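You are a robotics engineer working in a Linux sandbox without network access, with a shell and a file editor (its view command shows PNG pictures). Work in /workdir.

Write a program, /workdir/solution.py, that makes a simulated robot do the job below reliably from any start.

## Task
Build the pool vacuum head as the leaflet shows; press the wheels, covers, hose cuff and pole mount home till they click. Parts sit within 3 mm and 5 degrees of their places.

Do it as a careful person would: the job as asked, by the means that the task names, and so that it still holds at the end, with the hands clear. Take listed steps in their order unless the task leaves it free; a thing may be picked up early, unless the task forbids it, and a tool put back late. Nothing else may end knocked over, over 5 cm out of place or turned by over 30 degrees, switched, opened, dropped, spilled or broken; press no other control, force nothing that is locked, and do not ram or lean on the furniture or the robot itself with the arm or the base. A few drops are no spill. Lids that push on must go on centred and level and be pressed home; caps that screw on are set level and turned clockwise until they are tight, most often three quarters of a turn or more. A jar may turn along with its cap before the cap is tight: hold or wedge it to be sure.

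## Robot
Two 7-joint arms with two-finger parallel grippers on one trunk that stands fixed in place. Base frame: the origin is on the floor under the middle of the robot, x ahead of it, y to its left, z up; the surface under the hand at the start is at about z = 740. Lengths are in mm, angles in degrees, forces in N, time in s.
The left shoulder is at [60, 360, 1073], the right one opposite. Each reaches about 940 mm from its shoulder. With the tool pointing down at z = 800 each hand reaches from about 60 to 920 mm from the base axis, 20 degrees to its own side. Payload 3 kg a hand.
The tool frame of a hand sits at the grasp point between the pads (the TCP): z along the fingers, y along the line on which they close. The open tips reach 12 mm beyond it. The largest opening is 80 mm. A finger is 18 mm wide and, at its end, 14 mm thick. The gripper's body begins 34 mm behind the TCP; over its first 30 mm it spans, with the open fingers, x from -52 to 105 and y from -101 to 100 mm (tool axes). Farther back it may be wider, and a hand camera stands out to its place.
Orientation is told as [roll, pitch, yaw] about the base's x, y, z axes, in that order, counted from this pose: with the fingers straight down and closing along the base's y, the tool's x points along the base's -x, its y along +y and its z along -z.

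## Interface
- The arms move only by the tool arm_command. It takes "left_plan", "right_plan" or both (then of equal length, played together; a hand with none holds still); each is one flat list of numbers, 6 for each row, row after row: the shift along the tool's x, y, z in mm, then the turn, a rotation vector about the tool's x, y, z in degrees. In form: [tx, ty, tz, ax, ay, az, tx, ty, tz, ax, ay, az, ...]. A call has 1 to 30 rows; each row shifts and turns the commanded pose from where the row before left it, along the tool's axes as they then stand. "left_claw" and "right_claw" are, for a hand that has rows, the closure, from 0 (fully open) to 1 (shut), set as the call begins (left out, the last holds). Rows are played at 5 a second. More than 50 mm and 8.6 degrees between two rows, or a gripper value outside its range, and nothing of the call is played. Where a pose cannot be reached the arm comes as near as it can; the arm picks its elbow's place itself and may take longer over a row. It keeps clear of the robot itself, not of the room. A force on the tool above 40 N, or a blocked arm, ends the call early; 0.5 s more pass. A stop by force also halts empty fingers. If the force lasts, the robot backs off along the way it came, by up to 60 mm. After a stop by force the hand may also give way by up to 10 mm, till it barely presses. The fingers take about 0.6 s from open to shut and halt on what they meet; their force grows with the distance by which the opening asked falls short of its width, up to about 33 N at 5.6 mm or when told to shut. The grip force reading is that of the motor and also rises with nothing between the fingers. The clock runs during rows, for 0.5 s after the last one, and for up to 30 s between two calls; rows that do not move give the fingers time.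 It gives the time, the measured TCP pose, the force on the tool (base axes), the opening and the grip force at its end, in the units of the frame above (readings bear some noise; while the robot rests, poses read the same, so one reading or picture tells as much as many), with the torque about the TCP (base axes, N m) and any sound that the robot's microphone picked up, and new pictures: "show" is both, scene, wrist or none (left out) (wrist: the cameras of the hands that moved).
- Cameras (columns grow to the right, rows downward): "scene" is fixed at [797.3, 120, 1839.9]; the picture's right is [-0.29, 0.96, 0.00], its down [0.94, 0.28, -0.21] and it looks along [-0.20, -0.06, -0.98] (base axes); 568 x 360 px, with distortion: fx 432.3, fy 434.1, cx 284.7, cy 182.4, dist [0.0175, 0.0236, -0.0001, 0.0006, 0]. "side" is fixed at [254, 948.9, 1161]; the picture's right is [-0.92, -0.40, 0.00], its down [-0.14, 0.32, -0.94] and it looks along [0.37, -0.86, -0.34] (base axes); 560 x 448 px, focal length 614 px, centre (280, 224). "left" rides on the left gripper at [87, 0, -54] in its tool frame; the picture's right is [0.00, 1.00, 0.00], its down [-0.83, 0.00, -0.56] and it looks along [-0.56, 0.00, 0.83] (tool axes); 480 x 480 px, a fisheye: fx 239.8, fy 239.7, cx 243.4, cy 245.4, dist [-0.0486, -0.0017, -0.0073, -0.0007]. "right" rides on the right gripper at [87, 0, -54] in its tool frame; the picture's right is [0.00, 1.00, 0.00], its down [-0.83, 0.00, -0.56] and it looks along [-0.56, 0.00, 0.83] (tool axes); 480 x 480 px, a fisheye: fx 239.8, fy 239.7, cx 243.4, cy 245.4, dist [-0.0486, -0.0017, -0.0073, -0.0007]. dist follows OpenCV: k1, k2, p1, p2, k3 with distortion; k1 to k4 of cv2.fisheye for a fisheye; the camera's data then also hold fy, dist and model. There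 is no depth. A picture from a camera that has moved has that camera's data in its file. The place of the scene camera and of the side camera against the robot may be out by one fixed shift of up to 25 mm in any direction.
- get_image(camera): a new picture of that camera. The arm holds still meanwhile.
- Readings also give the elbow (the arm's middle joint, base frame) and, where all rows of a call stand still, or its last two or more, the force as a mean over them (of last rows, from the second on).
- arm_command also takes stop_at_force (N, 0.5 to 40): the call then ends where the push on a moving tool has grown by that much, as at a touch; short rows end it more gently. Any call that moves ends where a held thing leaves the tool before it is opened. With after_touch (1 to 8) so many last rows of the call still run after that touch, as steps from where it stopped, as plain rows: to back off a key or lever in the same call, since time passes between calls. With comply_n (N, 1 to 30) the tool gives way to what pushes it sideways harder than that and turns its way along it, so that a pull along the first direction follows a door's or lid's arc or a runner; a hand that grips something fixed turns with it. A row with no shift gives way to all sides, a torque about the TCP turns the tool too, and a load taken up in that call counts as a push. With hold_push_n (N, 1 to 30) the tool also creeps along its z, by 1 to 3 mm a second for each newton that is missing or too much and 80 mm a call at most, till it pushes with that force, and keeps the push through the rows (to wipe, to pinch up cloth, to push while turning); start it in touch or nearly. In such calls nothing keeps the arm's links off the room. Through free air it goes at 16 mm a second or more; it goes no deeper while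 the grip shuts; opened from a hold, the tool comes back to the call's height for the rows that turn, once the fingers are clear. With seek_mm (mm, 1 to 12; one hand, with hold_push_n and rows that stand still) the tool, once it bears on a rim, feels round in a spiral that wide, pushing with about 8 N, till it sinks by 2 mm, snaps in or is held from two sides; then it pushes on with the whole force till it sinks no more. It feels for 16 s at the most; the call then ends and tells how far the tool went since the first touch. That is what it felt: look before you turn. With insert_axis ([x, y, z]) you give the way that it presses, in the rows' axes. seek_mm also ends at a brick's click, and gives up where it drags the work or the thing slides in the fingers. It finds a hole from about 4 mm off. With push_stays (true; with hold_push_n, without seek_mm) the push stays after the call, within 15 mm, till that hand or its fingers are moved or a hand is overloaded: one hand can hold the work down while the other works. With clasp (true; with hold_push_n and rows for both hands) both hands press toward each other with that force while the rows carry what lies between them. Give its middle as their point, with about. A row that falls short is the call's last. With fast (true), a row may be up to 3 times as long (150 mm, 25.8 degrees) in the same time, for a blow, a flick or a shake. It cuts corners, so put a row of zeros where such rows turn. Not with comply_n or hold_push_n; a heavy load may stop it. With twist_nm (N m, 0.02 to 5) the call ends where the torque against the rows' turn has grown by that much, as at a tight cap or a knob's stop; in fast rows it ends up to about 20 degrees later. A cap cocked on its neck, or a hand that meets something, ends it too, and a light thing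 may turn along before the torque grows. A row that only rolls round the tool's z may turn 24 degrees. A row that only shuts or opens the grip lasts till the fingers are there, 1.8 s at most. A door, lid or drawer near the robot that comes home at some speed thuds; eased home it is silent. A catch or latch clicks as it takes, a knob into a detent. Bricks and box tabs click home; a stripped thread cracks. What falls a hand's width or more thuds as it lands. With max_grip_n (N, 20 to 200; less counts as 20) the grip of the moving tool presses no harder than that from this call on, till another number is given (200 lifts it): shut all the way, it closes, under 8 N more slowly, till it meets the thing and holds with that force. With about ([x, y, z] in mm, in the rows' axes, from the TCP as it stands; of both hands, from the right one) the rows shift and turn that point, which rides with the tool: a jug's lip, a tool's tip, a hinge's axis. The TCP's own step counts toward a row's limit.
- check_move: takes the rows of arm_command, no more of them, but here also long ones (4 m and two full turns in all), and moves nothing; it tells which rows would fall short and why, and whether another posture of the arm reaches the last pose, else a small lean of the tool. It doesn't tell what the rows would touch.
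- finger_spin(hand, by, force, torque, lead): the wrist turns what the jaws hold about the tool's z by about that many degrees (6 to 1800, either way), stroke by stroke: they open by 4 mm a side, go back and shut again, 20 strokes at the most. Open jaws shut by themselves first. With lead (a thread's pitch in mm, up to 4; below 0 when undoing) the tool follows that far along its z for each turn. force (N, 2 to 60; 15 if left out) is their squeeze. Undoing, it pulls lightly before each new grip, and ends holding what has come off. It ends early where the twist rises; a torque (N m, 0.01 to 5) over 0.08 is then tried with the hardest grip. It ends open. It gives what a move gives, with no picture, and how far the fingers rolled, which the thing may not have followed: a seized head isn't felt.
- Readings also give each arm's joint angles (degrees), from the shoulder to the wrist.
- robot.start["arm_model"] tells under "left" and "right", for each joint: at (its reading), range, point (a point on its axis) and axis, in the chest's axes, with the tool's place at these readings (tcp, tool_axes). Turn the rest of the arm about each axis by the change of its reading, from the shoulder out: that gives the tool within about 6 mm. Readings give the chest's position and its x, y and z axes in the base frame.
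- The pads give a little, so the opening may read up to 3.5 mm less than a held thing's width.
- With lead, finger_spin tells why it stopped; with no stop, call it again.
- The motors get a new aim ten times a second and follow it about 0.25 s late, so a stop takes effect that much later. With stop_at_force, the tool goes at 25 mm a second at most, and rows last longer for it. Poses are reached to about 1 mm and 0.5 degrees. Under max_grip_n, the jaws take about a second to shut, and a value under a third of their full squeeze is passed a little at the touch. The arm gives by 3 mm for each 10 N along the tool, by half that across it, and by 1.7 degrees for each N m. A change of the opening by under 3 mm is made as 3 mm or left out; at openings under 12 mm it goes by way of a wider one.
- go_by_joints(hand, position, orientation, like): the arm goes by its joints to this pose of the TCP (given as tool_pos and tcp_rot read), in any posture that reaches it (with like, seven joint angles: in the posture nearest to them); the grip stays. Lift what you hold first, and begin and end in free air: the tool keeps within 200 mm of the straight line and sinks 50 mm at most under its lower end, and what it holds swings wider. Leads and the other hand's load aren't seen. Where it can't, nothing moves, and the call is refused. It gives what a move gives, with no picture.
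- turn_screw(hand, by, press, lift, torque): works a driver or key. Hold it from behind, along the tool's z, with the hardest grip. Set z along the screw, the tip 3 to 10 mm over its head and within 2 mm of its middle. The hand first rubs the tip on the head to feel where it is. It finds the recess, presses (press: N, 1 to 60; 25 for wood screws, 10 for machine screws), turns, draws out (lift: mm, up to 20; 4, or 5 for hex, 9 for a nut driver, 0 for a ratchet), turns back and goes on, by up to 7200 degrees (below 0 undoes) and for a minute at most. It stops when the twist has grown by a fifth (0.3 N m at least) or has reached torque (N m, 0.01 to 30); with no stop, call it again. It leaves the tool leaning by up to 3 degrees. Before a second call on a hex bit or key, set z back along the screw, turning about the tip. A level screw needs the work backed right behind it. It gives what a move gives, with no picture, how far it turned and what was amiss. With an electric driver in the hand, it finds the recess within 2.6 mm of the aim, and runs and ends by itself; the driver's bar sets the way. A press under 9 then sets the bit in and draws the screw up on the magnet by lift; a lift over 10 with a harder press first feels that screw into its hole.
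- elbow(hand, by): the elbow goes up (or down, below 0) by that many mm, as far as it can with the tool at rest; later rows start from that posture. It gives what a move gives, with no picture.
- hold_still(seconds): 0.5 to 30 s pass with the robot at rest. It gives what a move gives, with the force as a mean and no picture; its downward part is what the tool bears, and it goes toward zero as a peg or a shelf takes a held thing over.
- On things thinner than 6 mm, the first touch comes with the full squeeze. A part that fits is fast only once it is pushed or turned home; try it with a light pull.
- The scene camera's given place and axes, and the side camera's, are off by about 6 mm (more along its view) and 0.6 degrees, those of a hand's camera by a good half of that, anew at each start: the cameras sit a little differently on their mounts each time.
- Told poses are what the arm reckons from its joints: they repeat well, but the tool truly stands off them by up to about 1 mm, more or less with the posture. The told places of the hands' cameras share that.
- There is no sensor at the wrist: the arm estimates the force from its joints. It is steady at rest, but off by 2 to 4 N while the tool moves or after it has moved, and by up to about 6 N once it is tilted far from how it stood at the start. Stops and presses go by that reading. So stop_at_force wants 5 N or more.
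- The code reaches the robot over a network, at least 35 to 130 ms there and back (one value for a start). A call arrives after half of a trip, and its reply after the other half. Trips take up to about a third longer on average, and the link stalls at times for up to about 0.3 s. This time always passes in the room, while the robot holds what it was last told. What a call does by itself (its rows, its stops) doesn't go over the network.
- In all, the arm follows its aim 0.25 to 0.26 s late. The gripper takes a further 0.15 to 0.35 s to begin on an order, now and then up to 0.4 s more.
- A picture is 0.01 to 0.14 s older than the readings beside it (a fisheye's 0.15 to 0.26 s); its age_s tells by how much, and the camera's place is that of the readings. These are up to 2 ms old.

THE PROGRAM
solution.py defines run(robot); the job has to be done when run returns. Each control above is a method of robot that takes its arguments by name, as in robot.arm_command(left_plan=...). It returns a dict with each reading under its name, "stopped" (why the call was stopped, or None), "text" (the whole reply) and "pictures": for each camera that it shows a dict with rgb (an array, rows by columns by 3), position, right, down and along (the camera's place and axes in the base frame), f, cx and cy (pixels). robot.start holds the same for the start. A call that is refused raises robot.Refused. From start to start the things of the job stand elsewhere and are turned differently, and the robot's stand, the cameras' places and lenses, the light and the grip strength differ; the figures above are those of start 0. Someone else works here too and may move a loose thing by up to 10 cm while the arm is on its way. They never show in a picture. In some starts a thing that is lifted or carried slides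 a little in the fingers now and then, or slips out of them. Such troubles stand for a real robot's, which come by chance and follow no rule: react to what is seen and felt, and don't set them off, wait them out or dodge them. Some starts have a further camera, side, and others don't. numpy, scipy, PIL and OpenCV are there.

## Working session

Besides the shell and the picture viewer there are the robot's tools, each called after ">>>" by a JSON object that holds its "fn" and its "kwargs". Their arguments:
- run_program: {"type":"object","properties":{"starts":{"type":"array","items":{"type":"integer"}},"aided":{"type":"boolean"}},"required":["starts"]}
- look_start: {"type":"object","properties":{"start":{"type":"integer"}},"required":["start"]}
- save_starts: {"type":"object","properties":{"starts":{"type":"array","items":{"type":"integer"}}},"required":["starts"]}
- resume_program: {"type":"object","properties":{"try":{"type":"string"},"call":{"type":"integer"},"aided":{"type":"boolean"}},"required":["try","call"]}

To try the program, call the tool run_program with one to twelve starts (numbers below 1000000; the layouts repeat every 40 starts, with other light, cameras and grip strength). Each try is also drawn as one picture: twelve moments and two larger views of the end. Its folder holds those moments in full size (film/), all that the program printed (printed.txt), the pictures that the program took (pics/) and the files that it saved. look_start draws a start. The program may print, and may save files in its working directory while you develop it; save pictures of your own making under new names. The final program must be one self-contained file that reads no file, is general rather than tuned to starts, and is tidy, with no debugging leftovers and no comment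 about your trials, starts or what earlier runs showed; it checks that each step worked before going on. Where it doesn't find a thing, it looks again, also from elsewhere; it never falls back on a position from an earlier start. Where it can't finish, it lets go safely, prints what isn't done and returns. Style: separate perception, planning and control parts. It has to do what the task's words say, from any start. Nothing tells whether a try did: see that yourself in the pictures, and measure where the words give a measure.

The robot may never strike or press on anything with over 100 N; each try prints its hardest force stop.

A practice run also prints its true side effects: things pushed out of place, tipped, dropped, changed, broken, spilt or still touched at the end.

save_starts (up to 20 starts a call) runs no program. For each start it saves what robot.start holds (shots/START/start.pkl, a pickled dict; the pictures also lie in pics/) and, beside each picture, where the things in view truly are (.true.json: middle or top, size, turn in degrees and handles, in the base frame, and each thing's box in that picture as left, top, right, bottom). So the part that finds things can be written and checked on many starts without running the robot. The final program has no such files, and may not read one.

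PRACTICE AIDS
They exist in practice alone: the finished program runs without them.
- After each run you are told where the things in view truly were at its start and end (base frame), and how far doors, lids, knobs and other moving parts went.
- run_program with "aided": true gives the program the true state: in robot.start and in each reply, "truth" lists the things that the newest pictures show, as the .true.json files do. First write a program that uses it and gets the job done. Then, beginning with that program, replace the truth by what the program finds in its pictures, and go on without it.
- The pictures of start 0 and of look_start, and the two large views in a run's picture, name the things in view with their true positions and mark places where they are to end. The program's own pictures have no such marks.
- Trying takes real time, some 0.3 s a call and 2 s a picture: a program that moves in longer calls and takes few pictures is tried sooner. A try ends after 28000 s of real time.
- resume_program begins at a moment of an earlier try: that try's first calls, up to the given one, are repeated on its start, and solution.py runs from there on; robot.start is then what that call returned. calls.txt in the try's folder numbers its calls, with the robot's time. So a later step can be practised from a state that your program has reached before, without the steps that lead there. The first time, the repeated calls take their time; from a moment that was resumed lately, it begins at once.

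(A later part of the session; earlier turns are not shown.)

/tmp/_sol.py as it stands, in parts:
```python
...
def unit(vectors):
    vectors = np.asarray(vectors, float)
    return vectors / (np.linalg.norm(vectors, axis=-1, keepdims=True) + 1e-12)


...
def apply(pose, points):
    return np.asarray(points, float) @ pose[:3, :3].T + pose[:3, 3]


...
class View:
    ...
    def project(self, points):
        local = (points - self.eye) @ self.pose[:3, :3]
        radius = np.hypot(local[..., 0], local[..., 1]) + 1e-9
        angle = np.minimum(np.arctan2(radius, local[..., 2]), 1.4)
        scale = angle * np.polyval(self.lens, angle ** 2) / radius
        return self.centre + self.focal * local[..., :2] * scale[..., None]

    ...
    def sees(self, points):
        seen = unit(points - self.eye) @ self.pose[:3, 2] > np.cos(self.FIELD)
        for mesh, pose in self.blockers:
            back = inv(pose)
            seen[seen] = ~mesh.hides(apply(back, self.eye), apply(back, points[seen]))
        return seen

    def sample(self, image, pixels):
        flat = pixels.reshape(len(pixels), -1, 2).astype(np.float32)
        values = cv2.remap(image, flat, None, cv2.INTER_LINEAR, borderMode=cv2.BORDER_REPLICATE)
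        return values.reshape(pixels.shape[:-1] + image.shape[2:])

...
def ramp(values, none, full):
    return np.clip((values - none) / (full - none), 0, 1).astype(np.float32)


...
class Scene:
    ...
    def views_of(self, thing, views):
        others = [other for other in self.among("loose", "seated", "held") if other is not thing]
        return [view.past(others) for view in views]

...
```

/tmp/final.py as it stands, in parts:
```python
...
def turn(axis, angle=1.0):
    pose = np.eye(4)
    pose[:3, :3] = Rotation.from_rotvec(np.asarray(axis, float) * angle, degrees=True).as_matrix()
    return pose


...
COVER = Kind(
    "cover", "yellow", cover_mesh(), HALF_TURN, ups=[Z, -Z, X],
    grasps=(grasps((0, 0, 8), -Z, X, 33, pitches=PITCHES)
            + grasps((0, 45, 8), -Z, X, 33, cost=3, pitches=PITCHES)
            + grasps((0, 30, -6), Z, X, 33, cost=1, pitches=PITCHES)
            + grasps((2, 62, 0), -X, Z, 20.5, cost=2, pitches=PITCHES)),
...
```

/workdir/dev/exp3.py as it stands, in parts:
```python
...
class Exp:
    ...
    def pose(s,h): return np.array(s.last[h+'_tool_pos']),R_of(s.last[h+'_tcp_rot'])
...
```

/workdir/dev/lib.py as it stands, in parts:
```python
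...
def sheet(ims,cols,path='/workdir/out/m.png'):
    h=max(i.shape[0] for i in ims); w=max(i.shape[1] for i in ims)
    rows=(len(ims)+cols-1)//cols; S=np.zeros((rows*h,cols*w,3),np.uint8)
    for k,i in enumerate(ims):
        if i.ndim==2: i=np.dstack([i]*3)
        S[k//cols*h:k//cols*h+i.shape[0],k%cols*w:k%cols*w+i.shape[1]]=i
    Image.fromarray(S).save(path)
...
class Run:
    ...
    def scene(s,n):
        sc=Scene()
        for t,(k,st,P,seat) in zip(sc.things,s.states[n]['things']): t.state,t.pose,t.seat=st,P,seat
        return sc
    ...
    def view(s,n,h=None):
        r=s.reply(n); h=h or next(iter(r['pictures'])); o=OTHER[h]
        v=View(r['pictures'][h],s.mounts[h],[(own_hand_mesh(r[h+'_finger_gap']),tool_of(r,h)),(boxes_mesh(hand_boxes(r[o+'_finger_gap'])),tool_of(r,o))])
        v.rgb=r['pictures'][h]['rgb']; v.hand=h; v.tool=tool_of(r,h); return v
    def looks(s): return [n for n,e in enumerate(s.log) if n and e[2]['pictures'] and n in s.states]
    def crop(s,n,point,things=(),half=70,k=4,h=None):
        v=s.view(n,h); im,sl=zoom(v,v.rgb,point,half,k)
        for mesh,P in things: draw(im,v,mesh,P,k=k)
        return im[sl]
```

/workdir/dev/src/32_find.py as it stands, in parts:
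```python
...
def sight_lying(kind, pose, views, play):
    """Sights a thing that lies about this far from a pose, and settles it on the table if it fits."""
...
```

```bash
cd /workdir/dev; cat src/32_find.py; cat lib.py
```

```text
CREDIBLE = 0.3   # the least quality of a sighting that counts
UNUSUAL = 0.88   # the quality of a sighting in an unusual attitude is scaled by this


def around(place, half):
    """A square area of the bench: x from, to, y from, to."""
    return np.repeat(place[:2], 2) + half * np.array([-1, 1, -1, 1])


def colour_match(kind, pose, views):
    """How much of a thing's surface the views see, and how much of that has its colour.

    Faces that look sideways lie in the shade and count less.
    """
    points, normals = (values[:500] for values in kind.mesh.surface)
    seen, shown = [0.0], [0.0]
    lit = 0.3 + np.maximum(normals @ pose[2, :3], 0)
    for view in views:
        eye = apply(inv(pose), view.eye)
        facing = (unit(eye - points) * normals).sum(1)
        area = np.where(facing > 0.15, lit * facing * ~kind.mesh.hides(eye, points), 0)
        weight = area * view.sees(apply(pose, points)) / (area.sum() + 1e-9)
        seen.append(weight.sum())
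        shown.append(weight @ view.sample(view.colours[kind.colour], view.project(apply(pose, points))))
    return max(seen), sum(shown) / (sum(seen) + 1e-9)


def best_views(views, pose, count=3):
    """The views that see a place from nearest by and most nearly from above."""
    around = pose[:3, 3] + 25 * np.array([X, -X, Y, -Y, 0 * Z])
    worth = [view.sees(around).mean() * (view.eye - pose[:3, 3])[2] / ((view.eye - pose[:3, 3]) ** 2).sum()
             for view in views]
    return [views[i] for i in np.argsort(worth)[::-1][:count] if worth[i] > 0.4 * max(worth)]


def evidence(views, colour, grid):
    """How well the views bear out a colour at each point of a level grid, from -1 to 1."""
    total, weights = np.zeros(grid.shape[:2], np.float32), 1e-30
    for view in views:
        sight = grid[1::3, 1::3] - view.eye
        ends = view.eye + sight * (TABLE - view.eye[2]) / sight[..., 2:]
        weight = view.sees(ends.reshape(-1, 3)).reshape(ends.shape[:2]) * (sight[..., 2] / (sight ** 2).sum(2)) ** 4
        weight = cv2.resize(weight, grid.shape[1::-1], interpolation=cv2.INTER_NEAREST)
        total = total + weight * (2 * view.sample(view.colours[colour], view.project(grid)) - 1)
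        weights = weights + weight
    return (total / weights).astype(np.float32)


def footprint(mesh, pose, pitch):
    """A filter that answers to the mesh's outline as seen from above."""
    half = int(mesh.radius / pitch) + 6
    inside = np.zeros((2 * half + 1,) * 2, np.uint8)
    cv2.fillConvexPoly(inside, cv2.convexHull(
        np.rint(16 * (apply(pose, mesh.corners)[:, :2] / pitch + half)).astype(np.int32)), 1, shift=4)
    ring = ndimage.binary_dilation(inside, iterations=4) & (inside == 0)
    return (inside / inside.sum() - 0.5 * ring / ring.sum()).astype(np.float32)


def rough_poses(kind, views, area, rest, count):
    """Poses in one attitude where the kind's colour fills its footprint."""
    pitch = max(3.0, kind.mesh.radius / 45)
    margin = kind.mesh.radius * np.array([-1, 1, -1, 1])
    grid = plane_points(*np.add(area, margin), pitch) + rest[2, 3] * Z
    seen = evidence(views, kind.colour, grid)
    if kind.seats:  # a patch that may be much wider than any part is something else
        disc = cv2.getStructuringElement(cv2.MORPH_ELLIPSE, (25, 25))
        seen[cv2.morphologyEx(np.uint8(seen > -0.2), cv2.MORPH_OPEN, disc) > 0] = 0
    yaws = np.arange(0, 360, 10)
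    scores = np.array([cv2.filter2D(seen, -1, footprint(kind.mesh, turn(Z, yaw) @ rest, pitch),
                                    borderType=cv2.BORDER_CONSTANT) for yaw in yaws])
    best, poses = scores.max(0), []
    peaks = np.argwhere((best == ndimage.maximum_filter(best, 11)) & (best > (0.25 if kind is BODY else 0.55)))
    for row, column in sorted(peaks, key=lambda peak: -best[tuple(peak)])[:count]:
        here, tried = scores[:, row, column], []
        for index in np.argsort(-here):
            pose = shift(*grid[row, column, :2]) @ turn(Z, yaws[index]) @ rest
            if here[index] > here.max() - 0.15 and len(tried) < 8 and all(
                    gap_between(kind.nearest_twin(pose, other), other)[1] > 0.7 * np.degrees(
                        min(16 / kind.mesh.radius + 0.15, 0.45)) for other in tried):
                tried.append(pose)
        poses += tried
    return poses


def tumbled_poses(kind, views, place, count=8):
    """Poses near a place, in any attitude, whose silhouettes fill most of the kind's colour and least else."""
    grid = plane_points(*around(place, 210), 1.5) + TABLE * Z
    votes = [evidence([view], kind.colour, grid) for view in views]
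    points, normals = (values[:150] for values in kind.mesh.surface)

    def scores(spins, places):
        total, spots, faces = 0, points @ spins.mT + places[:, None], normals @ spins.mT
        for view, vote in zip(views, votes):
            sight = spots - view.eye
            stretch = (TABLE - view.eye[2]) / sight[..., 2]
            ends = view.eye[:2] + sight[..., :2] * stretch[..., None]
            area = np.maximum(-(faces * sight).sum(2), 0) * stretch ** 3 / np.linalg.norm(view.eye - place)
            total = total + (area * view.sample(vote, (ends - grid[0, 0, :2]) / 1.5)).sum(1)
        return total

    random, kept = np.random.default_rng(0), 30
    spins = Rotation.random(4000, random).as_matrix()
    places = place + random.normal(0, 4 + kind.mesh.radius / 6, (4000, 3))
    places[:, 2] = TABLE + random.uniform(0, 35, 4000) - (spins[:, 2] @ points.T).min(1)
    best = np.argsort(-scores(spins, places))[:kept]
    for scale in (1.0, 0.7, 0.5, 0.3, 0.2):
        steps = random.normal(0, scale, (kept * 40, 6)) * np.tile(np.linspace(0, 1, 40), kept)[:, None]
        spins = Rotation.from_rotvec(0.3 * steps[:, 3:]).as_matrix() @ spins[best].repeat(40, 0)
        places = places[best].repeat(40, 0) + 6 * steps[:, :3]
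        score = scores(spins, places)
        best = 40 * np.arange(kept) + score.reshape(kept, 40).argmax(1)
    return [frame(places[i], spins[i, :, 0], spins[i, :, 2]) for i in best[np.argsort(-score[best])][:count]]


@dataclass
class Sighting:
    """A kind at a pose, and how well the pictures show it there, from 0 to 1."""
    kind: Kind
    pose: np.ndarray
    quality: float

    def overlaps(self, other):
        for one, two in ((self, other), (other, self)):
            low, high = two.kind.mesh.corners.min(0), two.kind.mesh.corners.max(0)
            core = apply(inv(two.pose) @ one.pose, 0.7 * one.kind.mesh.surface[0])
            if ((core > low) & (core < high)).all(1).mean() > 0.3:
                return True
        return False

    def sinks_into(self, body):
        """Whether the part would reach well into the table or into the body's plate."""
        corners = apply(inv(body.pose) @ self.pose, self.kind.mesh.corners)
        over_plate = (np.abs(corners[:, :2]) < (146, 76)).all(1)
        over_slot = (np.abs(np.abs(corners[:, :2]) - FORKS[-1]) < (12, 26)).all(1)
        return (corners[:, 2] - PLATE * (over_plate & ~over_slot)).min() < -3.5


def sight(kind, pose, views, spread, reach):
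    """Fits a kind near a pose and judges the fit by its edges and its colour."""
    fit = fit_edges(kind.mesh, pose, views, spread, reach)
    seen, shown = colour_match(kind, fit.pose, views)
    enough = 0.15 if kind is BODY else 0.5
    steepness = max((unit(view.eye - fit.pose[:3, 3])[2] for view in views), default=0)
    quality = fit.support * shown * min(1.0, seen / enough) * float(ramp(steepness, 0.3, 0.55))
    return Sighting(kind, kind.nearest_twin(fit.pose, pose), quality)


def sight_lying(kind, pose, views, play):
    """Sights a thing that lies about this far from a pose, and settles it on the table if it fits."""
    nearest = min(np.linalg.norm(view.eye - pose[:3, 3]) for view in views)
    angle = np.degrees(play / kind.mesh.radius)
    tilt = 0.3 if len(kind.ups) == 1 else angle
    free = sight(kind, pose, views, [play, play, play / 2, tilt, tilt, 1.5 * angle], 4 + 400 * play / nearest)
    up = max((twin[:3, :3] @ up for twin in kind.turns for up in kind.ups), key=lambda up: up @ free.pose[2, :3])
    if kind.is_round and abs(up[2]) < 0.99:
        up = np.r_[unit(free.pose[2, :2]) * np.hypot(*up[:2]), up[2]]
    rest = swing(free.pose[:3, :3] @ up, Z) @ free.pose
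    rest[:3, 3] = *free.pose[:2, 3], TABLE - (kind.mesh.corners @ rest[2, :3]).min() * bool(kind.seats)
    if gap_between(rest, free.pose)[0] > 6 or gap_between(rest, free.pose)[1] > 10:
        return free
    level = min(0.5, 30 / kind.mesh.radius)
    settled = sight(kind, rest, views, [2, 2, 0.5, level, level, angle / 2], 4 + 400 / nearest)
    settled.quality *= 1.1
    return max(free, settled, key=lambda one: one.quality)


def attitudes(kind, thorough):
    """The resting poses over the table's origin in which a kind is looked for, the usual one first."""
    heights = (0, PLATE, 2 * PLATE) if thorough and kind.seats else (0,)
    return [raised(kind.resting(up), TABLE + height) for up in kind.ups for height in heights]


def look_alikes(pose):
    """Poses that are easily mistaken for this one: turned about the thing's axes, or higher up."""
    turned = [pose @ turn(axis, angle) for axis in (X, Y, Z) for angle in (-15, 15, -45, 45, 90, 180)]
    return turned + [raised(pose, height) for height in (-8, 0, 8, 16)]


def sight_past(known, kind, pose, views):
    """Sights a kind near a rough pose, past the known things. The body takes its seated parts along."""
    riders = [thing for thing in known if kind is BODY and thing.state == "seated"]
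    one = Sighting(kind, pose, 0.0)
    for _ in range(2 if riders else 1):
        blockers = [Thing(thing.kind, one.pose @ thing.kind.seats[thing.seat]) if thing in riders else thing
                    for thing in known]
        if near := best_views([view.past(blockers) for view in views], one.pose):
            one = sight_lying(kind, one.pose, near, 5 + kind.mesh.radius / 30)
    return one


def leading(sightings, kind, count):
    """The best sightings of a kind that lie apart."""
    chosen = []
    for one in sorted(sightings, key=lambda one: -one.quality):
        if one.kind is kind and all(gap_between(one.pose, other.pose)[0] > 40 for other in chosen):
            chosen.append(one)
    return [one for one in chosen[:count] if one.quality > 0.05]


def find(kinds, views, known, area, thorough):
    """Looks for one thing of each listed kind, all of one family, where no known thing is.

    The family's other kinds are tried too, so that none of them is taken for what is wanted.
    """
    family = kinds[0].family
    alike = [thing for thing in known
             if family == "paper" or thing.kind.family in (family, "paper") or thing.state == "held"]
    masked, open_views = ([view.past(things) for view in views] for things in (alike, known))
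    body = next((thing for thing in known if thing.kind is BODY), None)
    sightings = []

    def try_poses(kind, poses, trust):
        for pose in poses:
            sightings.append(sight_past(known, kind, pose, views))
            sightings[-1].quality *= trust

    for kind in (kind for kind in KINDS if kind.family == family):
        for rank, rest in enumerate(attitudes(kind, thorough and kind in kinds)):
            try_poses(kind, rough_poses(kind, masked, area, rest, len(kinds) + 1),
                      (UNUSUAL if rank else 1.0) * (1.0 if kind in kinds else 0.8))
        for seat in kind.seats if body and kind in kinds else ():
            pose = body.pose @ raised(seat, 3.0 * kind.clicks)
            seen, shown = colour_match(kind, pose, open_views)
            if seen > 0.3 and shown > 0.5:
                sightings.append(sight(kind, pose, best_views(open_views, pose), [1, 1, 2, 3, 3, 3], 6))
        if kind is BODY:  # its two ends look much the same
            try_poses(kind, [one.pose @ turn(Z, 180) for one in leading(sightings, kind, 1)], 1.0)
        if thorough and kind.seats and kind in kinds:
            for one in leading(sightings, kind, 2 + kinds.count(kind)):
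                try_poses(kind, tumbled_poses(kind, best_views(masked, one.pose), one.pose[:3, 3]), UNUSUAL)
            for one in leading(sightings, kind, 1 + kinds.count(kind)):
                try_poses(kind, look_alikes(one.pose), UNUSUAL)
    if body and kinds[0].seats:
        sightings = [one for one in sightings if not one.sinks_into(body)]
    wanted, found = list(kinds), []
    for one in sorted(sightings, key=lambda one: -one.quality):
        if one.quality > CREDIBLE and not any(one.overlaps(other) for other in found + alike):
            if one.kind in wanted:
                wanted.remove(one.kind)
                found.append(one)
            elif one.kind not in kinds:
                alike.append(one)
    return found


def camera_mount(views, body):
    """How a hand's camera truly sits against its told pose, from views of the body at rest.

    Returns the mount and the worst misfit of a view, in units of what a view may be out.
    """
    body, unknowns = frame((*body[:2, 3], TABLE), body[:3, 0], Z), np.zeros(9)
    prior = np.array([4, 4, 6, 0.4, 0.4, 0.4, 20, 20, 5])

    def model(values):
        return step_pose(values[:6]), shift(*values[6:8]) @ body @ turn(Z, values[8])

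    def misfits(values):
        mount, pose = model(values)
        seen = [told @ mount @ relative for told, relative, _ in samples]
        return np.concatenate([values / prior] + [
            weight @ np.r_[(one - pose)[:3, 3], pose_step(one @ inv(pose))[3:]]
            for one, (_, _, weight) in zip(seen, samples)])

    for play, reach in ((7.0, 16), (3.0, 6)):
        mount, pose = model(unknowns)
        samples, spread = [], play * np.array([1, 1, 1, 0.15, 0.15, 0.2])
        for view in views:
            view.pose = view.told @ mount
            fit = fit_edges(BODY.mesh, pose, [view], spread, reach)
            if fit.support > 0.35 and fit.count > 100:
                wobble = 0.3 + np.linalg.norm(view.eye - pose[:3, 3]) / 700
                noise = inv(fit.information + np.diag(spread ** -2)) + np.diag([wobble] * 3 + [0.1] * 3) ** 2
                samples.append((view.told, inv(view.pose) @ fit.pose, np.linalg.cholesky(inv(noise)).T))
        if len(samples) < max(3, len(views) - 3):
            return np.eye(4), np.inf
        unknowns = least_squares(misfits, unknowns, loss="soft_l1", f_scale=2).x
    return model(unknowns)[0], np.abs(misfits(unknowns)[9:]).max()


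@dataclass
class Hold:
    """A part in a hand: its grasp as last seen, and as the pads took it or it last slid to."""
    thing: Thing
    grasp: Grasp
    anchor: np.ndarray
    tries: int = 3   # how often more the part is taken onward in this grasp before it is laid down

    SLIDES = [(0, 0, 0), (7, 0, 0), (-7, 0, 0), (0, 7, 0), (0, -7, 0), (0, 0, 14), (0, 0, -14),
              (14, 0, 0), (-14, 0, 0), (0, -14, 0), (0, 0, 30), (0, 0, -30)]  # x, z and pitch

    @classmethod
    def taken(cls, thing, pose, tool, grasp, gap):
        """The hold on a part that lay at this pose when the fingers shut on it."""
        if grasp.rough:
            return cls(thing, Grasp(inv(pose) @ tool, gap, rough=True), inv(pose) @ tool, tries=0)
        if thing.kind is WEIGHT and grasp.width < 20 and (gap < 16.6) != (grasp.width < 17):
            grasp = Grasp(turn(Y, 90) @ grasp.pose, 34 - grasp.width)  # it lay on its other face
            pose = pose @ turn(Y, -90)
        hold = cls(thing, grasp, grasp.pose)
        hold.anchor = hold.squared(inv(thing.kind.nearest_twin(pose, tool @ inv(grasp.pose))) @ tool)
        hold.grasp = Grasp(hold.anchor, grasp.width)
        return hold

    def squared(self, grip):
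        """The pads centre and square a part; only its place in their plane is left to chance."""
        closing = self.anchor[:3, 1]
        if self.thing.kind is POLE_MOUNT:
            closing = unit(grip[:3, 1] * [1, 1, 0])
        square = swing(grip[:3, 1], closing) @ grip
        square[:3, 3] = grip[:3, 3] - closing * (closing @ grip[:3, 3])
        return square

    def see(self, tool, views, height=None):
        """Fits the part in the fingers and tells whether it is there; height is its felt z, if any."""
        kind, pose = self.thing.kind, tool @ inv(self.anchor)
        twist = np.r_[0, 0, 0, np.abs(self.anchor[2, :3])] * (kind is POLE_MOUNT)
        firm = 2.5 * twist + [0.6, 0.4, 0.6, 0.25, 0.7, 0.25]
        loose = 5 * twist + [4, 0.4, 4, 0.25, 7, 0.25]
        if height is not None:
            pose, firm[[0, 2, 4]] = raised(pose, height - pose[2, 3]), (2.0, 0.3, 1.5)
        best = fit_edges(kind.mesh, pose, views, firm, 5, tool)
        stayed = best.support
        for x, z, pitch in self.SLIDES:
            slid = Fit(tool @ shift(x, 0, z) @ turn(Y, pitch) @ inv(self.anchor))
            for spread, reach in ((loose, 22), (np.minimum(loose, 2), 6)):
                slid = fit_edges(kind.mesh, tool @ inv(self.squared(inv(slid.pose) @ tool)), views, spread, reach, tool)
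            if slid.support > max(stayed + 0.07, best.support):
                best = slid
            if best.support == stayed > 0.46 or best.support > 0.7:
                break
        self.grasp = Grasp(inv(kind.nearest_twin(best.pose, pose)) @ tool, self.grasp.width)
        self.thing.pose = tool @ inv(self.grasp.pose)
        if best.support > stayed or height is not None or kind is POLE_MOUNT:
            self.anchor = self.squared(self.grasp.pose)
        return best.support > 0.3


class Scene:
    """What is known of all the things on the table."""

    def __init__(self):
        parts = [Thing(kind) for kind in LEAFLET_ORDER for _ in kind.seats]
        self.body, self.leaflet = Thing(BODY), Thing(LEAFLET)
        self.things = [self.body, self.leaflet, Thing(HOLDER)] + parts

    def among(self, *states):
        return [thing for thing in self.things if thing.state in states]

    def besides(self, thing=None):
        """All that stands on the table but this thing, as far as its place is known."""
        return [other for other in self.among("loose", "seated", "lost")
                if other is not thing and other.pose is not None]

    def free_seats(self, kind):
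        taken = [thing.seat for thing in self.among("seated") if thing.kind is kind]
        return [seat for seat in range(len(kind.seats)) if seat not in taken]

    def next_kind(self):
        """What the leaflet fits next."""
        return next(kind for kind in LEAFLET_ORDER if self.free_seats(kind))

    def lies_on_body(self, thing):
        return (np.abs((inv(self.body.pose) @ thing.pose)[:2, 3]) < (160, 90)).all()

    def place(self, thing, pose):
        """Notes where a thing lies. What sits on the body goes with it, and it is never taken to turn round."""
        if thing is self.body and self.among("seated") and pose[:3, 0] @ thing.pose[:3, 0] < 0:
            pose = pose @ turn(Z, 180)
        thing.pose, thing.state, thing.vain_searches = pose, "loose", 0
        for part in self.among("seated"):
            part.pose = self.body.pose @ part.kind.seats[part.seat]

    def views_of(self, thing, views):
        others = [other for other in self.among("loose", "seated", "held") if other is not thing]
        return [view.past(others) for view in views]

    def follow(self, thing, views, play=3.0):
        """Fits a thing anew near its known pose; it counts as lost if the views don't show it there."""
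        one = sight_lying(thing.kind, thing.pose, self.views_of(thing, views), play)
        if one.quality > CREDIBLE:
            self.place(thing, one.pose)
        else:
            thing.state = "lost"
        return thing.state == "loose"

    def sits(self, thing, views):
        """Whether the views, taken from different heights, show a part in its seat and not on top of it."""
        seat = self.body.pose @ thing.kind.seats[thing.seat]
        one = sight(thing.kind, seat, self.views_of(thing, views), [1.5, 1.5, 2.5, 3, 3, 2], 8)
        distance, angle = gap_between(seat, one.pose)
        return one.quality > CREDIBLE and distance < 6 and angle < 11 and one.pose[2, 3] < seat[2, 3] + 2

    def share_seen(self, thing, views):
        return colour_match(thing.kind, thing.pose, self.views_of(thing, views))[0]

    def is_missing(self, thing, view):
        """Whether a thing's place is in plain sight and has little of its colour."""
        near = np.linalg.norm(view.eye - thing.pose[:3, 3]) < 280 + thing.kind.mesh.radius
        seen, shown = colour_match(thing.kind, thing.pose, self.views_of(thing, [view]))
        return near and seen > 0.7 and shown < 0.3

    def review(self, view, but=None):
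        """Follows the body, and what has left its place, in a view taken for another end."""
        body, followed = self.body, [self.body.state != "lost"]
        plain = unit(view.eye - body.pose[:3, 3])[2] > 0.55 and self.share_seen(body, [view]) > 0.35
        for thing in self.among("loose"):
            if thing is not but and (self.is_missing(thing, view) or thing is body and plain):
                followed.append(self.follow(thing, [view], 4.0))
        if not all(followed):
            self.search([view], around(view.eye, 220))

    def search(self, views, area=BENCH, thorough=False, families=("blue", "paper", "brown", "yellow", "plain")):
        """Looks for lost things, family by family, the large ones first."""
        area = np.clip(area, np.repeat(BENCH[::2], 2), np.repeat(BENCH[1::2], 2))
        for family in families:
            lost = [thing for thing in self.among("lost") if thing.kind.family == family]
            if lost:
                known = self.among("loose", "seated", "held")
                for one in find([thing.kind for thing in lost], views, known, area, thorough):
                    self.place(self.claimant(one), one.pose)

    def claimant(self, sighting):
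        """The lost thing that a sighting is taken for: of its kind, the one last seen nearest to it."""
        return min((thing for thing in self.among("lost") if thing.kind is sighting.kind),
                   key=lambda thing: np.inf if thing.pose is None else gap_between(thing.pose, sighting.pose)[0])
import glob,pickle,json,time,sys,os
src=''.join(open(f).read() for f in sorted(glob.glob('/workdir/dev/src/*.py')))
open('/tmp/_sol.py','w').write(src)
exec(compile(src,'/tmp/_sol.py','exec'))
from PIL import Image
def survey_of(n): return pickle.load(open(f'/workdir/runs/008_start{n}/survey.pkl','rb'))
def truth_of(n):
    out={}
    for f in glob.glob(f'/workdir/shots/{n%40}/pics/*.true.json'):
        d=json.load(open(f)); d=d['things'] if isinstance(d,dict) and 'things' in d else d
        for t in d: out[(t['name'],tuple(t['centre']))]=t
    return list(out.values())
def sheet(ims,cols,path='/workdir/out/m.png'):
    h=max(i.shape[0] for i in ims); w=max(i.shape[1] for i in ims)
    rows=(len(ims)+cols-1)//cols; S=np.zeros((rows*h,cols*w,3),np.uint8)
    for k,i in enumerate(ims):
        if i.ndim==2: i=np.dstack([i]*3)
        S[k//cols*h:k//cols*h+i.shape[0],k%cols*w:k%cols*w+i.shape[1]]=i
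    Image.fromarray(S).save(path)
def draw(im,view,mesh,pose,col=(255,0,0),k=1):
    s=EdgeScan(view,mesh,pose,1)
    for p in s.pixels:
        cv2.circle(im,(int(round(((p[0]+.5)*k-.5)*8)),int(round(((p[1]+.5)*k-.5)*8))),2,col,-1,cv2.LINE_AA,3)
MT={'left':step_pose(np.array([-0.91,-3.57,-7.94,-0.27,0.34,0.21])),'right':step_pose(np.array([1.6,1.68,2.8,-0.03,-0.19,0.1]))}
def tool_of(r,h): 
    T=shift(*r[h+'_tool_pos']); T[:3,:3]=Rotation.from_euler('xyz',r[h+'_tcp_rot'],degrees=True).as_matrix()@TOOL_DOWN[:3,:3]; return T
def view_of(h,r,mount=np.eye(4)): return View(r['pictures'][h],mount,[(own_hand_mesh(r[h+'_finger_gap']),tool_of(r,h))])
def paint(v):
    cols={'blue':(0,0,255),'yellow':(255,255,0),'brown':(160,80,0),'white':(255,255,255),'grey':(0,200,0),'black':(255,0,0)}
    return np.clip(sum(v.colours[c][...,None]*np.array(cols[c]) for c in cols),0,255).astype(np.uint8)
STARTS=[4, 6, 20, 22, 29, 36, 37, 39, 0, 17, 11,3]
NAMES={'vacuum head body':BODY,'ballast weight':WEIGHT,'wheel':WHEEL,'weight cover':COVER,'hose cuff':CUFF,'pole mount':POLE_MOUNT,'wheel holder':HOLDER,'leaflet':LEAFLET}
def true_pose(t):
    k=NAMES[t['name']]; c=t['centre']; R=turn(Z,t['yaw'])
    if k in (BODY,HOLDER,LEAFLET): return shift(c[0],c[1],740)@R
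    if k is CUFF: return shift(*c)@R@turn(Y,94)
    if k is POLE_MOUNT: return shift(*c)@R@turn(X,89)
    return shift(*c)@R
def err_of(thing,truth):
    c=[t for t in truth if NAMES[t['name']] is thing.kind]
    if not c: return None
    t=min(c,key=lambda t:np.linalg.norm(true_pose(t)[:3,3]-thing.pose[:3,3])); P=true_pose(t)
    Q=thing.kind.nearest_twin(thing.pose,P)
    return np.round(Q[:3,3]-P[:3,3],1), round(gap_between(P,Q)[1],1), t.get('tilt')
def log_of(folder):
    out=[]; f=open(f'/workdir/runs/{folder}/log.pkl','rb')
    while True:
        try: e=pickle.load(f)
        except Exception: break
        if isinstance(e[2],str): continue
        out.append(e)
    return out
def reply_of(log,n):
    r=dict(log[n][2]); r['pictures']={h:dict(p,rgb=cv2.imdecode(p['rgb'],1)) for h,p in r['pictures'].items()}; return r
def zoom(view,rgb,point,half=70,k=4):
    c=np.rint(view.project(np.asarray(point,float))).astype(int); x0,y0=np.clip(c-half,0,480-2*half)
    return cv2.resize(rgb,None,fx=k,fy=k,interpolation=cv2.INTER_CUBIC),(slice(y0*k,(y0+2*half)*k),slice(x0*k,(x0+2*half)*k))
KIND={k.name:k for k in LEAFLET_ORDER+[BODY,HOLDER,LEAFLET]}
class Run:
    def __init__(s,folder):
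        s.log=log_of(folder); p=f'/workdir/runs/{folder}/states.pkl'
        s.states=pickle.load(open(p,'rb')) if os.path.exists(p) else {n-1:e[3] for n,e in enumerate(s.log) if len(e)>3}
        s.mounts=s.states[max(s.states)]['mounts']
    def scene(s,n):
        sc=Scene()
        for t,(k,st,P,seat) in zip(sc.things,s.states[n]['things']): t.state,t.pose,t.seat=st,P,seat
        return sc
    def reply(s,n): return reply_of(s.log,n)
    def view(s,n,h=None):
        r=s.reply(n); h=h or next(iter(r['pictures'])); o=OTHER[h]
        v=View(r['pictures'][h],s.mounts[h],[(own_hand_mesh(r[h+'_finger_gap']),tool_of(r,h)),(boxes_mesh(hand_boxes(r[o+'_finger_gap'])),tool_of(r,o))])
        v.rgb=r['pictures'][h]['rgb']; v.hand=h; v.tool=tool_of(r,h); return v
    def looks(s): return [n for n,e in enumerate(s.log) if n and e[2]['pictures'] and n in s.states]
    def crop(s,n,point,things=(),half=70,k=4,h=None):
        v=s.view(n,h); im,sl=zoom(v,v.rgb,point,half,k)
        for mesh,P in things: draw(im,v,mesh,P,k=k)
        return im[sl]
```

```bash
cd /workdir/dev; cat > /tmp/a.py <<'E'
exec(open('/workdir/dev/lib.py').read())
R=Run('020_start39')
ims=[]
for n in (383,385,425,427):
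    sc=R.scene(n)
    t=min([t for t in sc.things if t.kind is COVER],key=lambda t:np.linalg.norm(t.pose[:2,3]-(400,-80)))
    v=R.view(n)
    ims.append(R.crop(n,t.pose[:3,3],[],half=120,k=2))
    for P in (t.pose,t.pose@turn(Y,180)):
        o=sight_lying(COVER,P,[v],3); print(n,o.quality,o.pose[:3,3].round(1),o.pose[2,:3].round(2))
sheet(ims,2)
E
python /tmp/a.py
```

```text
383 0.9996001653955418 [400.8 -79.7 749.8] [-0.  0.  1.]
383 0.761465390638039 [400.8 -79.7 749.1] [-0.  0. -1.]
385 0.9741153429047742 [400.6 -79.7 750. ] [-0.   -0.01  1.  ]
385 0.45724565806159756 [400.7 -79.6 749.2] [ 0.   -0.01 -1.  ]
425 1.0132823548503522 [400.8 -79.4 750.3] [-0.   -0.01  1.  ]
425 0.9758815684605161 [400.9 -79.4 749.5] [ 0. -0. -1.]
427 0.9779341761964945 [400.7 -79.5 750.1] [0. 0. 1.]
427 0.8003558228100224 [400.9 -79.4 749.5] [ 0. -0. -1.]
```

View /workdir/out/m.png

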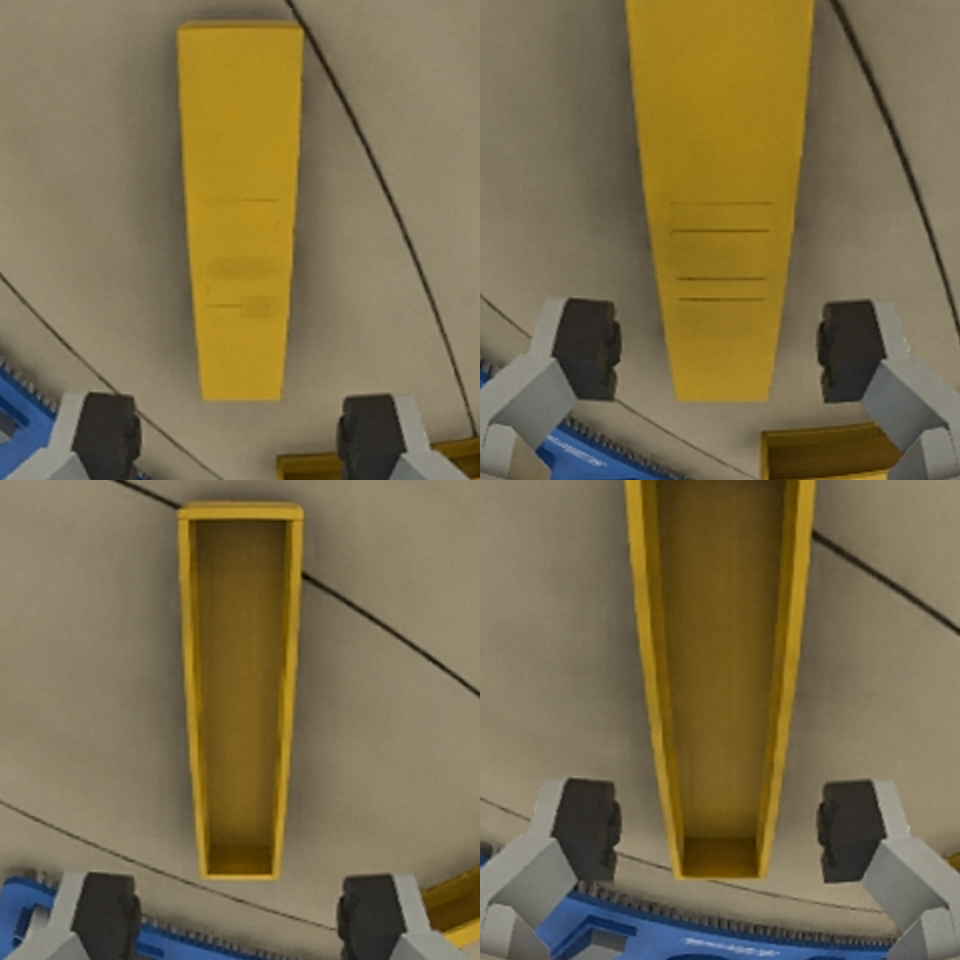

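```bash
cd /workdir/dev; cat src/10_geometry.py | sed -n 1,220p; ls ../runs | tr '\n' ' ' | cut -c1-3000
```

```text
"""Builds the pool vacuum head: wheels, weights, covers, hose cuff and pole mount.

Lengths are in mm and angles in degrees. A pose is a 4 x 4 matrix. The file has five parts:
geometry, models of the things, perception, planning and control, with the job at the end.
"""
import copy
import itertools
import math
import warnings
from contextlib import contextmanager, suppress
from dataclasses import dataclass, field
from functools import cached_property, lru_cache

import cv2
import numpy as np
from scipy import ndimage
from scipy.optimize import least_squares
from scipy.spatial import cKDTree
from scipy.spatial.transform import Rotation

# ======================================================================================
# Geometry
# ======================================================================================

X, Y, Z = np.eye(3)
TOOL_DOWN = np.diag([-1.0, 1.0, -1.0, 1.0])


def shift(x=0.0, y=0.0, z=0.0):
    pose = np.eye(4)
    pose[:3, 3] = x, y, z
    return pose


def turn(axis, angle=1.0):
    pose = np.eye(4)
    pose[:3, :3] = Rotation.from_rotvec(np.asarray(axis, float) * angle, degrees=True).as_matrix()
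    return pose


def frame(origin, x_axis, z_axis):
    """The pose with this z axis whose x axis is nearest to the given one."""
    z_axis = unit(z_axis)
    y_axis = unit(np.cross(z_axis, x_axis))
    pose = shift(*origin)
    pose[:3, :3] = np.column_stack([np.cross(y_axis, z_axis), y_axis, z_axis])
    return pose


def unit(vectors):
    vectors = np.asarray(vectors, float)
    return vectors / (np.linalg.norm(vectors, axis=-1, keepdims=True) + 1e-12)


def inv(pose):
    return np.linalg.inv(pose)


def apply(pose, points):
    return np.asarray(points, float) @ pose[:3, :3].T + pose[:3, 3]


def step_pose(step):
    """The pose for six numbers: a shift, then a rotation vector."""
    return shift(*step[:3]) @ turn(step[3:])


def pose_step(pose):
    return np.r_[pose[:3, 3], Rotation.from_matrix(pose[:3, :3]).as_rotvec(degrees=True)]


def gap_between(first, second):
    """The distance and the angle between two poses."""
    step = pose_step(inv(first) @ second)
    return np.linalg.norm(step[:3]), np.linalg.norm(step[3:])


def angle_between(first, second):
    return np.degrees(np.arccos(np.clip(unit(first) @ unit(second), -1, 1)))


def raised(pose, height):
    return shift(z=height) @ pose


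def backed(tool, distance):
    """A tool pose drawn back along its fingers."""
    return tool @ shift(z=-distance)


def swing(source, target):
    """The least turn that takes one direction into another."""
    axis = np.cross(unit(source), unit(target))
    return turn(unit(axis) if np.linalg.norm(axis) > 1e-9 else X, angle_between(source, target))


def rectangle(half_x, half_y, z=0.0, radius=0.0):
    """A counter-clockwise ring of points, with rounded corners if a radius is given."""
    arc = np.linspace(0, 90, 7) if radius else [45]
    return np.array([[sx * (half_x - radius) + radius * np.cos(np.radians(90 * i + a)),
                      sy * (half_y - radius) + radius * np.sin(np.radians(90 * i + a)), z]
                     for i, (sx, sy) in enumerate([(1, 1), (-1, 1), (-1, -1), (1, -1)])
                     for a in arc])


def lathe(profile, sides=32):
    """The rings of a surface of revolution about z, from (radius, z) pairs."""
    angle = np.linspace(0, 2 * np.pi, sides, endpoint=False)
    return np.array([np.column_stack([r * np.cos(angle), r * np.sin(angle), np.full(sides, z)])
                     for r, z in profile])


def capped(*rings):
    """Closes a stack of rings at both ends."""
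    ends = [np.broadcast_to(ring.mean(0), ring.shape) for ring in (rings[0], rings[-1])]
    return np.array([ends[0], *rings, ends[1]])


def block(half_x, half_y, bottom, top):
    return capped(rectangle(half_x, half_y, bottom), rectangle(half_x, half_y, top))


def bevelled_block(half_x, half_y, bottom, top, bevel):
    def ring(inset, z, corner):
        a, b = half_x - inset, half_y - inset
        return np.array([[sx * x, sy * y, z] for sx, sy in ((1, 1), (-1, 1), (-1, -1), (1, -1))
                         for x, y in [(a, b - corner), (a - corner, b)][::sx * sy]])
    return capped(ring(bevel, bottom, 0.01), ring(0, bottom + bevel, bevel),
                  ring(0, top - bevel, bevel), ring(bevel, top, 0.01))


def fence(inner, outer, bottom, top):
    """A rectangular wall on a floor, from its inner and outer half sizes."""
    return np.array([rectangle(outer[0] + 0.1, outer[1] + 0.1, bottom), rectangle(*outer, bottom),
                     rectangle(*outer, top), rectangle(*inner, top), rectangle(*inner, bottom),
                     rectangle(inner[0] - 0.1, inner[1] - 0.1, bottom)])


class Mesh:
    """Stacks of rings joined by quads; keeps the edges with the normals on both their sides."""

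    def __init__(self, *stacks):
        self.stacks = stacks
        starts, ends, lefts, rights, triangles = [], [], [], [], []
        for rings in stacks:
            onward = np.roll(rings, -1, axis=1)
            normals = unit(np.cross(onward[1:] - rings[:-1], rings[1:] - onward[:-1]))
            starts += [rings[1:-1], rings[:-1]]
            ends += [onward[1:-1], rings[1:]]
            lefts += [normals[1:], np.roll(normals, 1, axis=1)]
            rights += [normals[:-1], normals]
            triangles += [np.stack([rings[:-1], onward[:-1], onward[1:]], 2).reshape(-1, 3, 3),
                          np.stack([rings[:-1], onward[1:], rings[1:]], 2).reshape(-1, 3, 3)]
        start, end, left, right = (np.concatenate([a.reshape(-1, 3) for a in arrays])
                                   for arrays in (starts, ends, lefts, rights))
        real = (np.linalg.norm(end - start, axis=1) > 0.3) & ((left * right).sum(1) < 0.9999)
        self.start, self.end, self.left, self.right = start[real], end[real], left[real], right[real]
        triangles = np.concatenate(triangles)
        areas = np.cross(triangles[:, 1] - triangles[:, 0], triangles[:, 2] - triangles[:, 0])
        real = np.linalg.norm(areas, axis=1) > 1e-3
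        self.triangles, self.normals = triangles[real], unit(areas[real])
        self.offsets = (self.normals * self.triangles[:, 0]).sum(1)
        self.corners = np.unique(self.triangles.reshape(-1, 3), axis=0)
        self.radius = np.linalg.norm(self.corners, axis=1).max()

    @cached_property
    def surface(self):
        """Points spread evenly over the surface, in random order, and the normal at each."""
        pitch = max(2.0, self.radius / 55)
        points, normals = [], []
        for triangle, normal in zip(self.triangles, self.normals):
            steps = int(np.linalg.norm(triangle - triangle[[1, 2, 0]], axis=1).max() / pitch) + 1
            i, j = np.triu_indices(steps + 1)
            points.append(np.column_stack([i, j - i, steps - j]) / steps @ triangle)
            normals.append(np.broadcast_to(normal, points[-1].shape))
        points, normals = np.concatenate(points), np.concatenate(normals)
        first = np.unique(np.rint(points / pitch), axis=0, return_index=True)[1]
        first = np.random.default_rng(0).permutation(first)
        return points[first], normals[first]

    def hides(self, eye, points, slack=0.7):
        """Which points lie behind the mesh as seen from the eye (all in the mesh's frame)."""
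        rays = points - eye
        hit = np.linalg.norm(np.cross(unit(rays), eye), axis=1) < self.radius
        if hit.any():
            a, b, c = (self.triangles[self.normals @ eye > self.offsets][:, i] - eye for i in range(3))
            normal = np.cross(b - a, c - a)
            rays = rays[hit] - slack * unit(rays[hit])
            behind = rays @ normal.T < (normal * a).sum(1)
            for first, second in ((a, b), (b, c), (c, a)):
                behind &= rays @ np.cross(first, second).T <= 0
            hit[hit] = behind.any(1)
        return hit
003_start22 004_start3 005_start3 006_start3 007_start3 008_start0 008_start11 008_start17 008_start20 008_start22 008_start29 008_start3 008_start36 008_start37 008_start39 008_start4 008_start6 009_start3 010_start1 010_start2 010_start46 011_start2 012_start2 013_start20 013_start39 013_start46 013_start5 013_start7 013_start9 014_start48 014_start50 014_start52 014_start53 014_start54 014_start55 015_start48 015_start53 015_start55 015_start58 015_start61 015_start63 016_start48 016_start50 016_start52 016_start53 016_start55 016_start58 016_start61 016_start63 017_start20 017_start39 017_start5 017_start7 018_start101 018_start102 018_start103 018_start104 018_start105 018_start106 018_start107 018_start108 018_start109 018_start110 018_start111 018_start112 019_start102 019_start106 019_start108 019_start109 019_start110 019_start111 020_start113 020_start114 020_start20 020_start39 020_start5 020_start7 
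```

```bash
cd /workdir/dev; cat > /tmp/a.py <<'E'
src=open('/workdir/dev/lib.py').read().replace("open('/tmp/_sol.py','w').write(src)","src=src.replace('\"paper\": ramp(','\"light\": light, \"red\": light + red - (red+green+blue)/3, \"paper\": ramp(');open('/tmp/_sol.py','w').write(src)")
exec(src)
import collections
pts=np.array([[x,y,0] for x in (-8,0,8) for y in np.arange(-60,61,10)],float)
for f in sorted(os.listdir('/workdir/runs')):
    if f[:3] not in ('020','018'): continue
    R=Run(f); res=collections.defaultdict(list)
    L=R.looks()
    for n in L[::2] if f[:3]=='020' else L[:24:2]+L[24::5]:
        sc=R.scene(n); r=R.log[n][2]; tr=r.get('truth'); tr=tr['things'] if isinstance(tr,dict) else tr
        v=None
        for t in sc.things:
            if t.kind is not COVER or t.pose is None or t.state=='lost': continue
            tilt=0
            if tr:
                c=[q for q in tr if q['name']=='weight cover' and np.linalg.norm(t.pose[:3,3]-q['centre'])<5]
                if not c: continue
                tilt=c[0].get('tilt',0)
            if 15<tilt<165 or abs(t.pose[2,2])<0.95: continue
            v=v or R.view(n)
            P=apply(t.pose,pts+[0,0,10*np.sign(t.pose[2,2])]); w=sc.views_of(t,[v])[0]; s=w.sees(P)
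            if s.mean()<0.4 or unit(v.eye-t.pose[:3,3])[2]<0.5: continue
            if v.sample(v.colours['yellow'],v.project(P[s])).mean()<0.8: continue
            res[(tilt>90,t.state)].append(np.median(v.sample(v.colours['light'],v.project(P[s]))))
    print(f,{k:(len(x),round(float(min(x)),2),round(float(np.median(x)),2),round(float(max(x)),2)) for k,x in res.items()},flush=True)
E
time python /tmp/a.py
```

```text
018_start101 {(False, 'loose'): (4, -0.22, -0.21, -0.15), (False, 'seated'): (4, -0.25, -0.17, -0.11)}
018_start102 {(False, 'loose'): (4, -0.2, -0.14, -0.12), (False, 'seated'): (4, -0.18, -0.14, -0.12)}
018_start103 {(False, 'loose'): (2, -0.19, -0.14, -0.09), (False, 'seated'): (3, -0.19, -0.17, -0.14)}
018_start104 {(False, 'loose'): (6, -0.21, -0.17, -0.07), (False, 'seated'): (4, -0.23, -0.17, -0.1)}
018_start105 {(False, 'loose'): (4, -0.19, -0.16, -0.1), (False, 'held'): (1, -0.45, -0.45, -0.45), (False, 'seated'): (5, -0.21, -0.17, -0.15)}
018_start106 {(False, 'loose'): (5, -0.16, -0.15, -0.12), (False, 'seated'): (4, -0.28, -0.23, -0.2)}
018_start107 {(False, 'loose'): (4, -0.24, -0.19, -0.14), (False, 'seated'): (3, -0.28, -0.22, -0.2), (False, 'held'): (1, -0.5, -0.5, -0.5)}
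018_start108 {(False, 'loose'): (2, -0.21, -0.18, -0.15), (False, 'seated'): (15, -0.24, -0.18, -0.07)}
018_start109 {(False, 'loose'): (2, -0.17, -0.16, -0.14), (False, 'seated'): (3, -0.17, -0.16, -0.08)}
018_start110 {(False, 'loose'): (4, -0.27, -0.12, -0.07), (False, 'seated'): (9, -0.31, -0.18, -0.15)}
018_start111 {(False, 'loose'): (9, -0.21, -0.19, -0.11), (False, 'seated'): (7, -0.28, -0.2, -0.15)}
018_start112 {(False, 'loose'): (30, -0.2, -0.12, -0.05)}
020_start113 {(False, 'loose'): (13, -1.16, -0.15, -0.11), (True, 'loose'): (8, -1.32, -0.6, -0.5), (True, 'held'): (2, -1.06, -0.98, -0.9)}
020_start114 {(False, 'loose'): (14, -0.58, -0.15, -0.09), (True, 'loose'): (6, -0.7, -0.6, -0.56), (True, 'held'): (8, -1.06, -0.97, -0.88)}
020_start20 {(False, 'loose'): (14, -0.23, -0.1, -0.04), (True, 'loose'): (2, -1.04, -0.74, -0.44), (False, 'held'): (2, -0.48, -0.46, -0.45), (False, 'seated'): (28, -0.28, -0.17, -0.07)}
020_start39 {(False, 'loose'): (8, -0.21, -0.14, -0.1), (True, 'loose'): (7, -0.85, -0.59, -0.5), (True, 'held'): (7, -0.99, -0.95, -0.92)}
020_start5 {(False, 'loose'): (6, -0.63, -0.23, -0.17), (True, 'loose'): (3, -0.74, -0.63, -0.55), (True, 'held'): (6, -1.02, -0.95, -0.93)}
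020_start7 {(False, 'loose'): (29, -0.61, -0.15, -0.02), (True, 'loose'): (10, -1.51, -0.7, -0.58), (False, 'held'): (1, -0.5, -0.5, -0.5), (False, 'seated'): (23, -0.31, -0.17, -0.06), (True, 'held'): (8, -1.1, -0.94, -0.82)}
real	0m37.280s
user	0m39.097s
sys	0m0.673s
```

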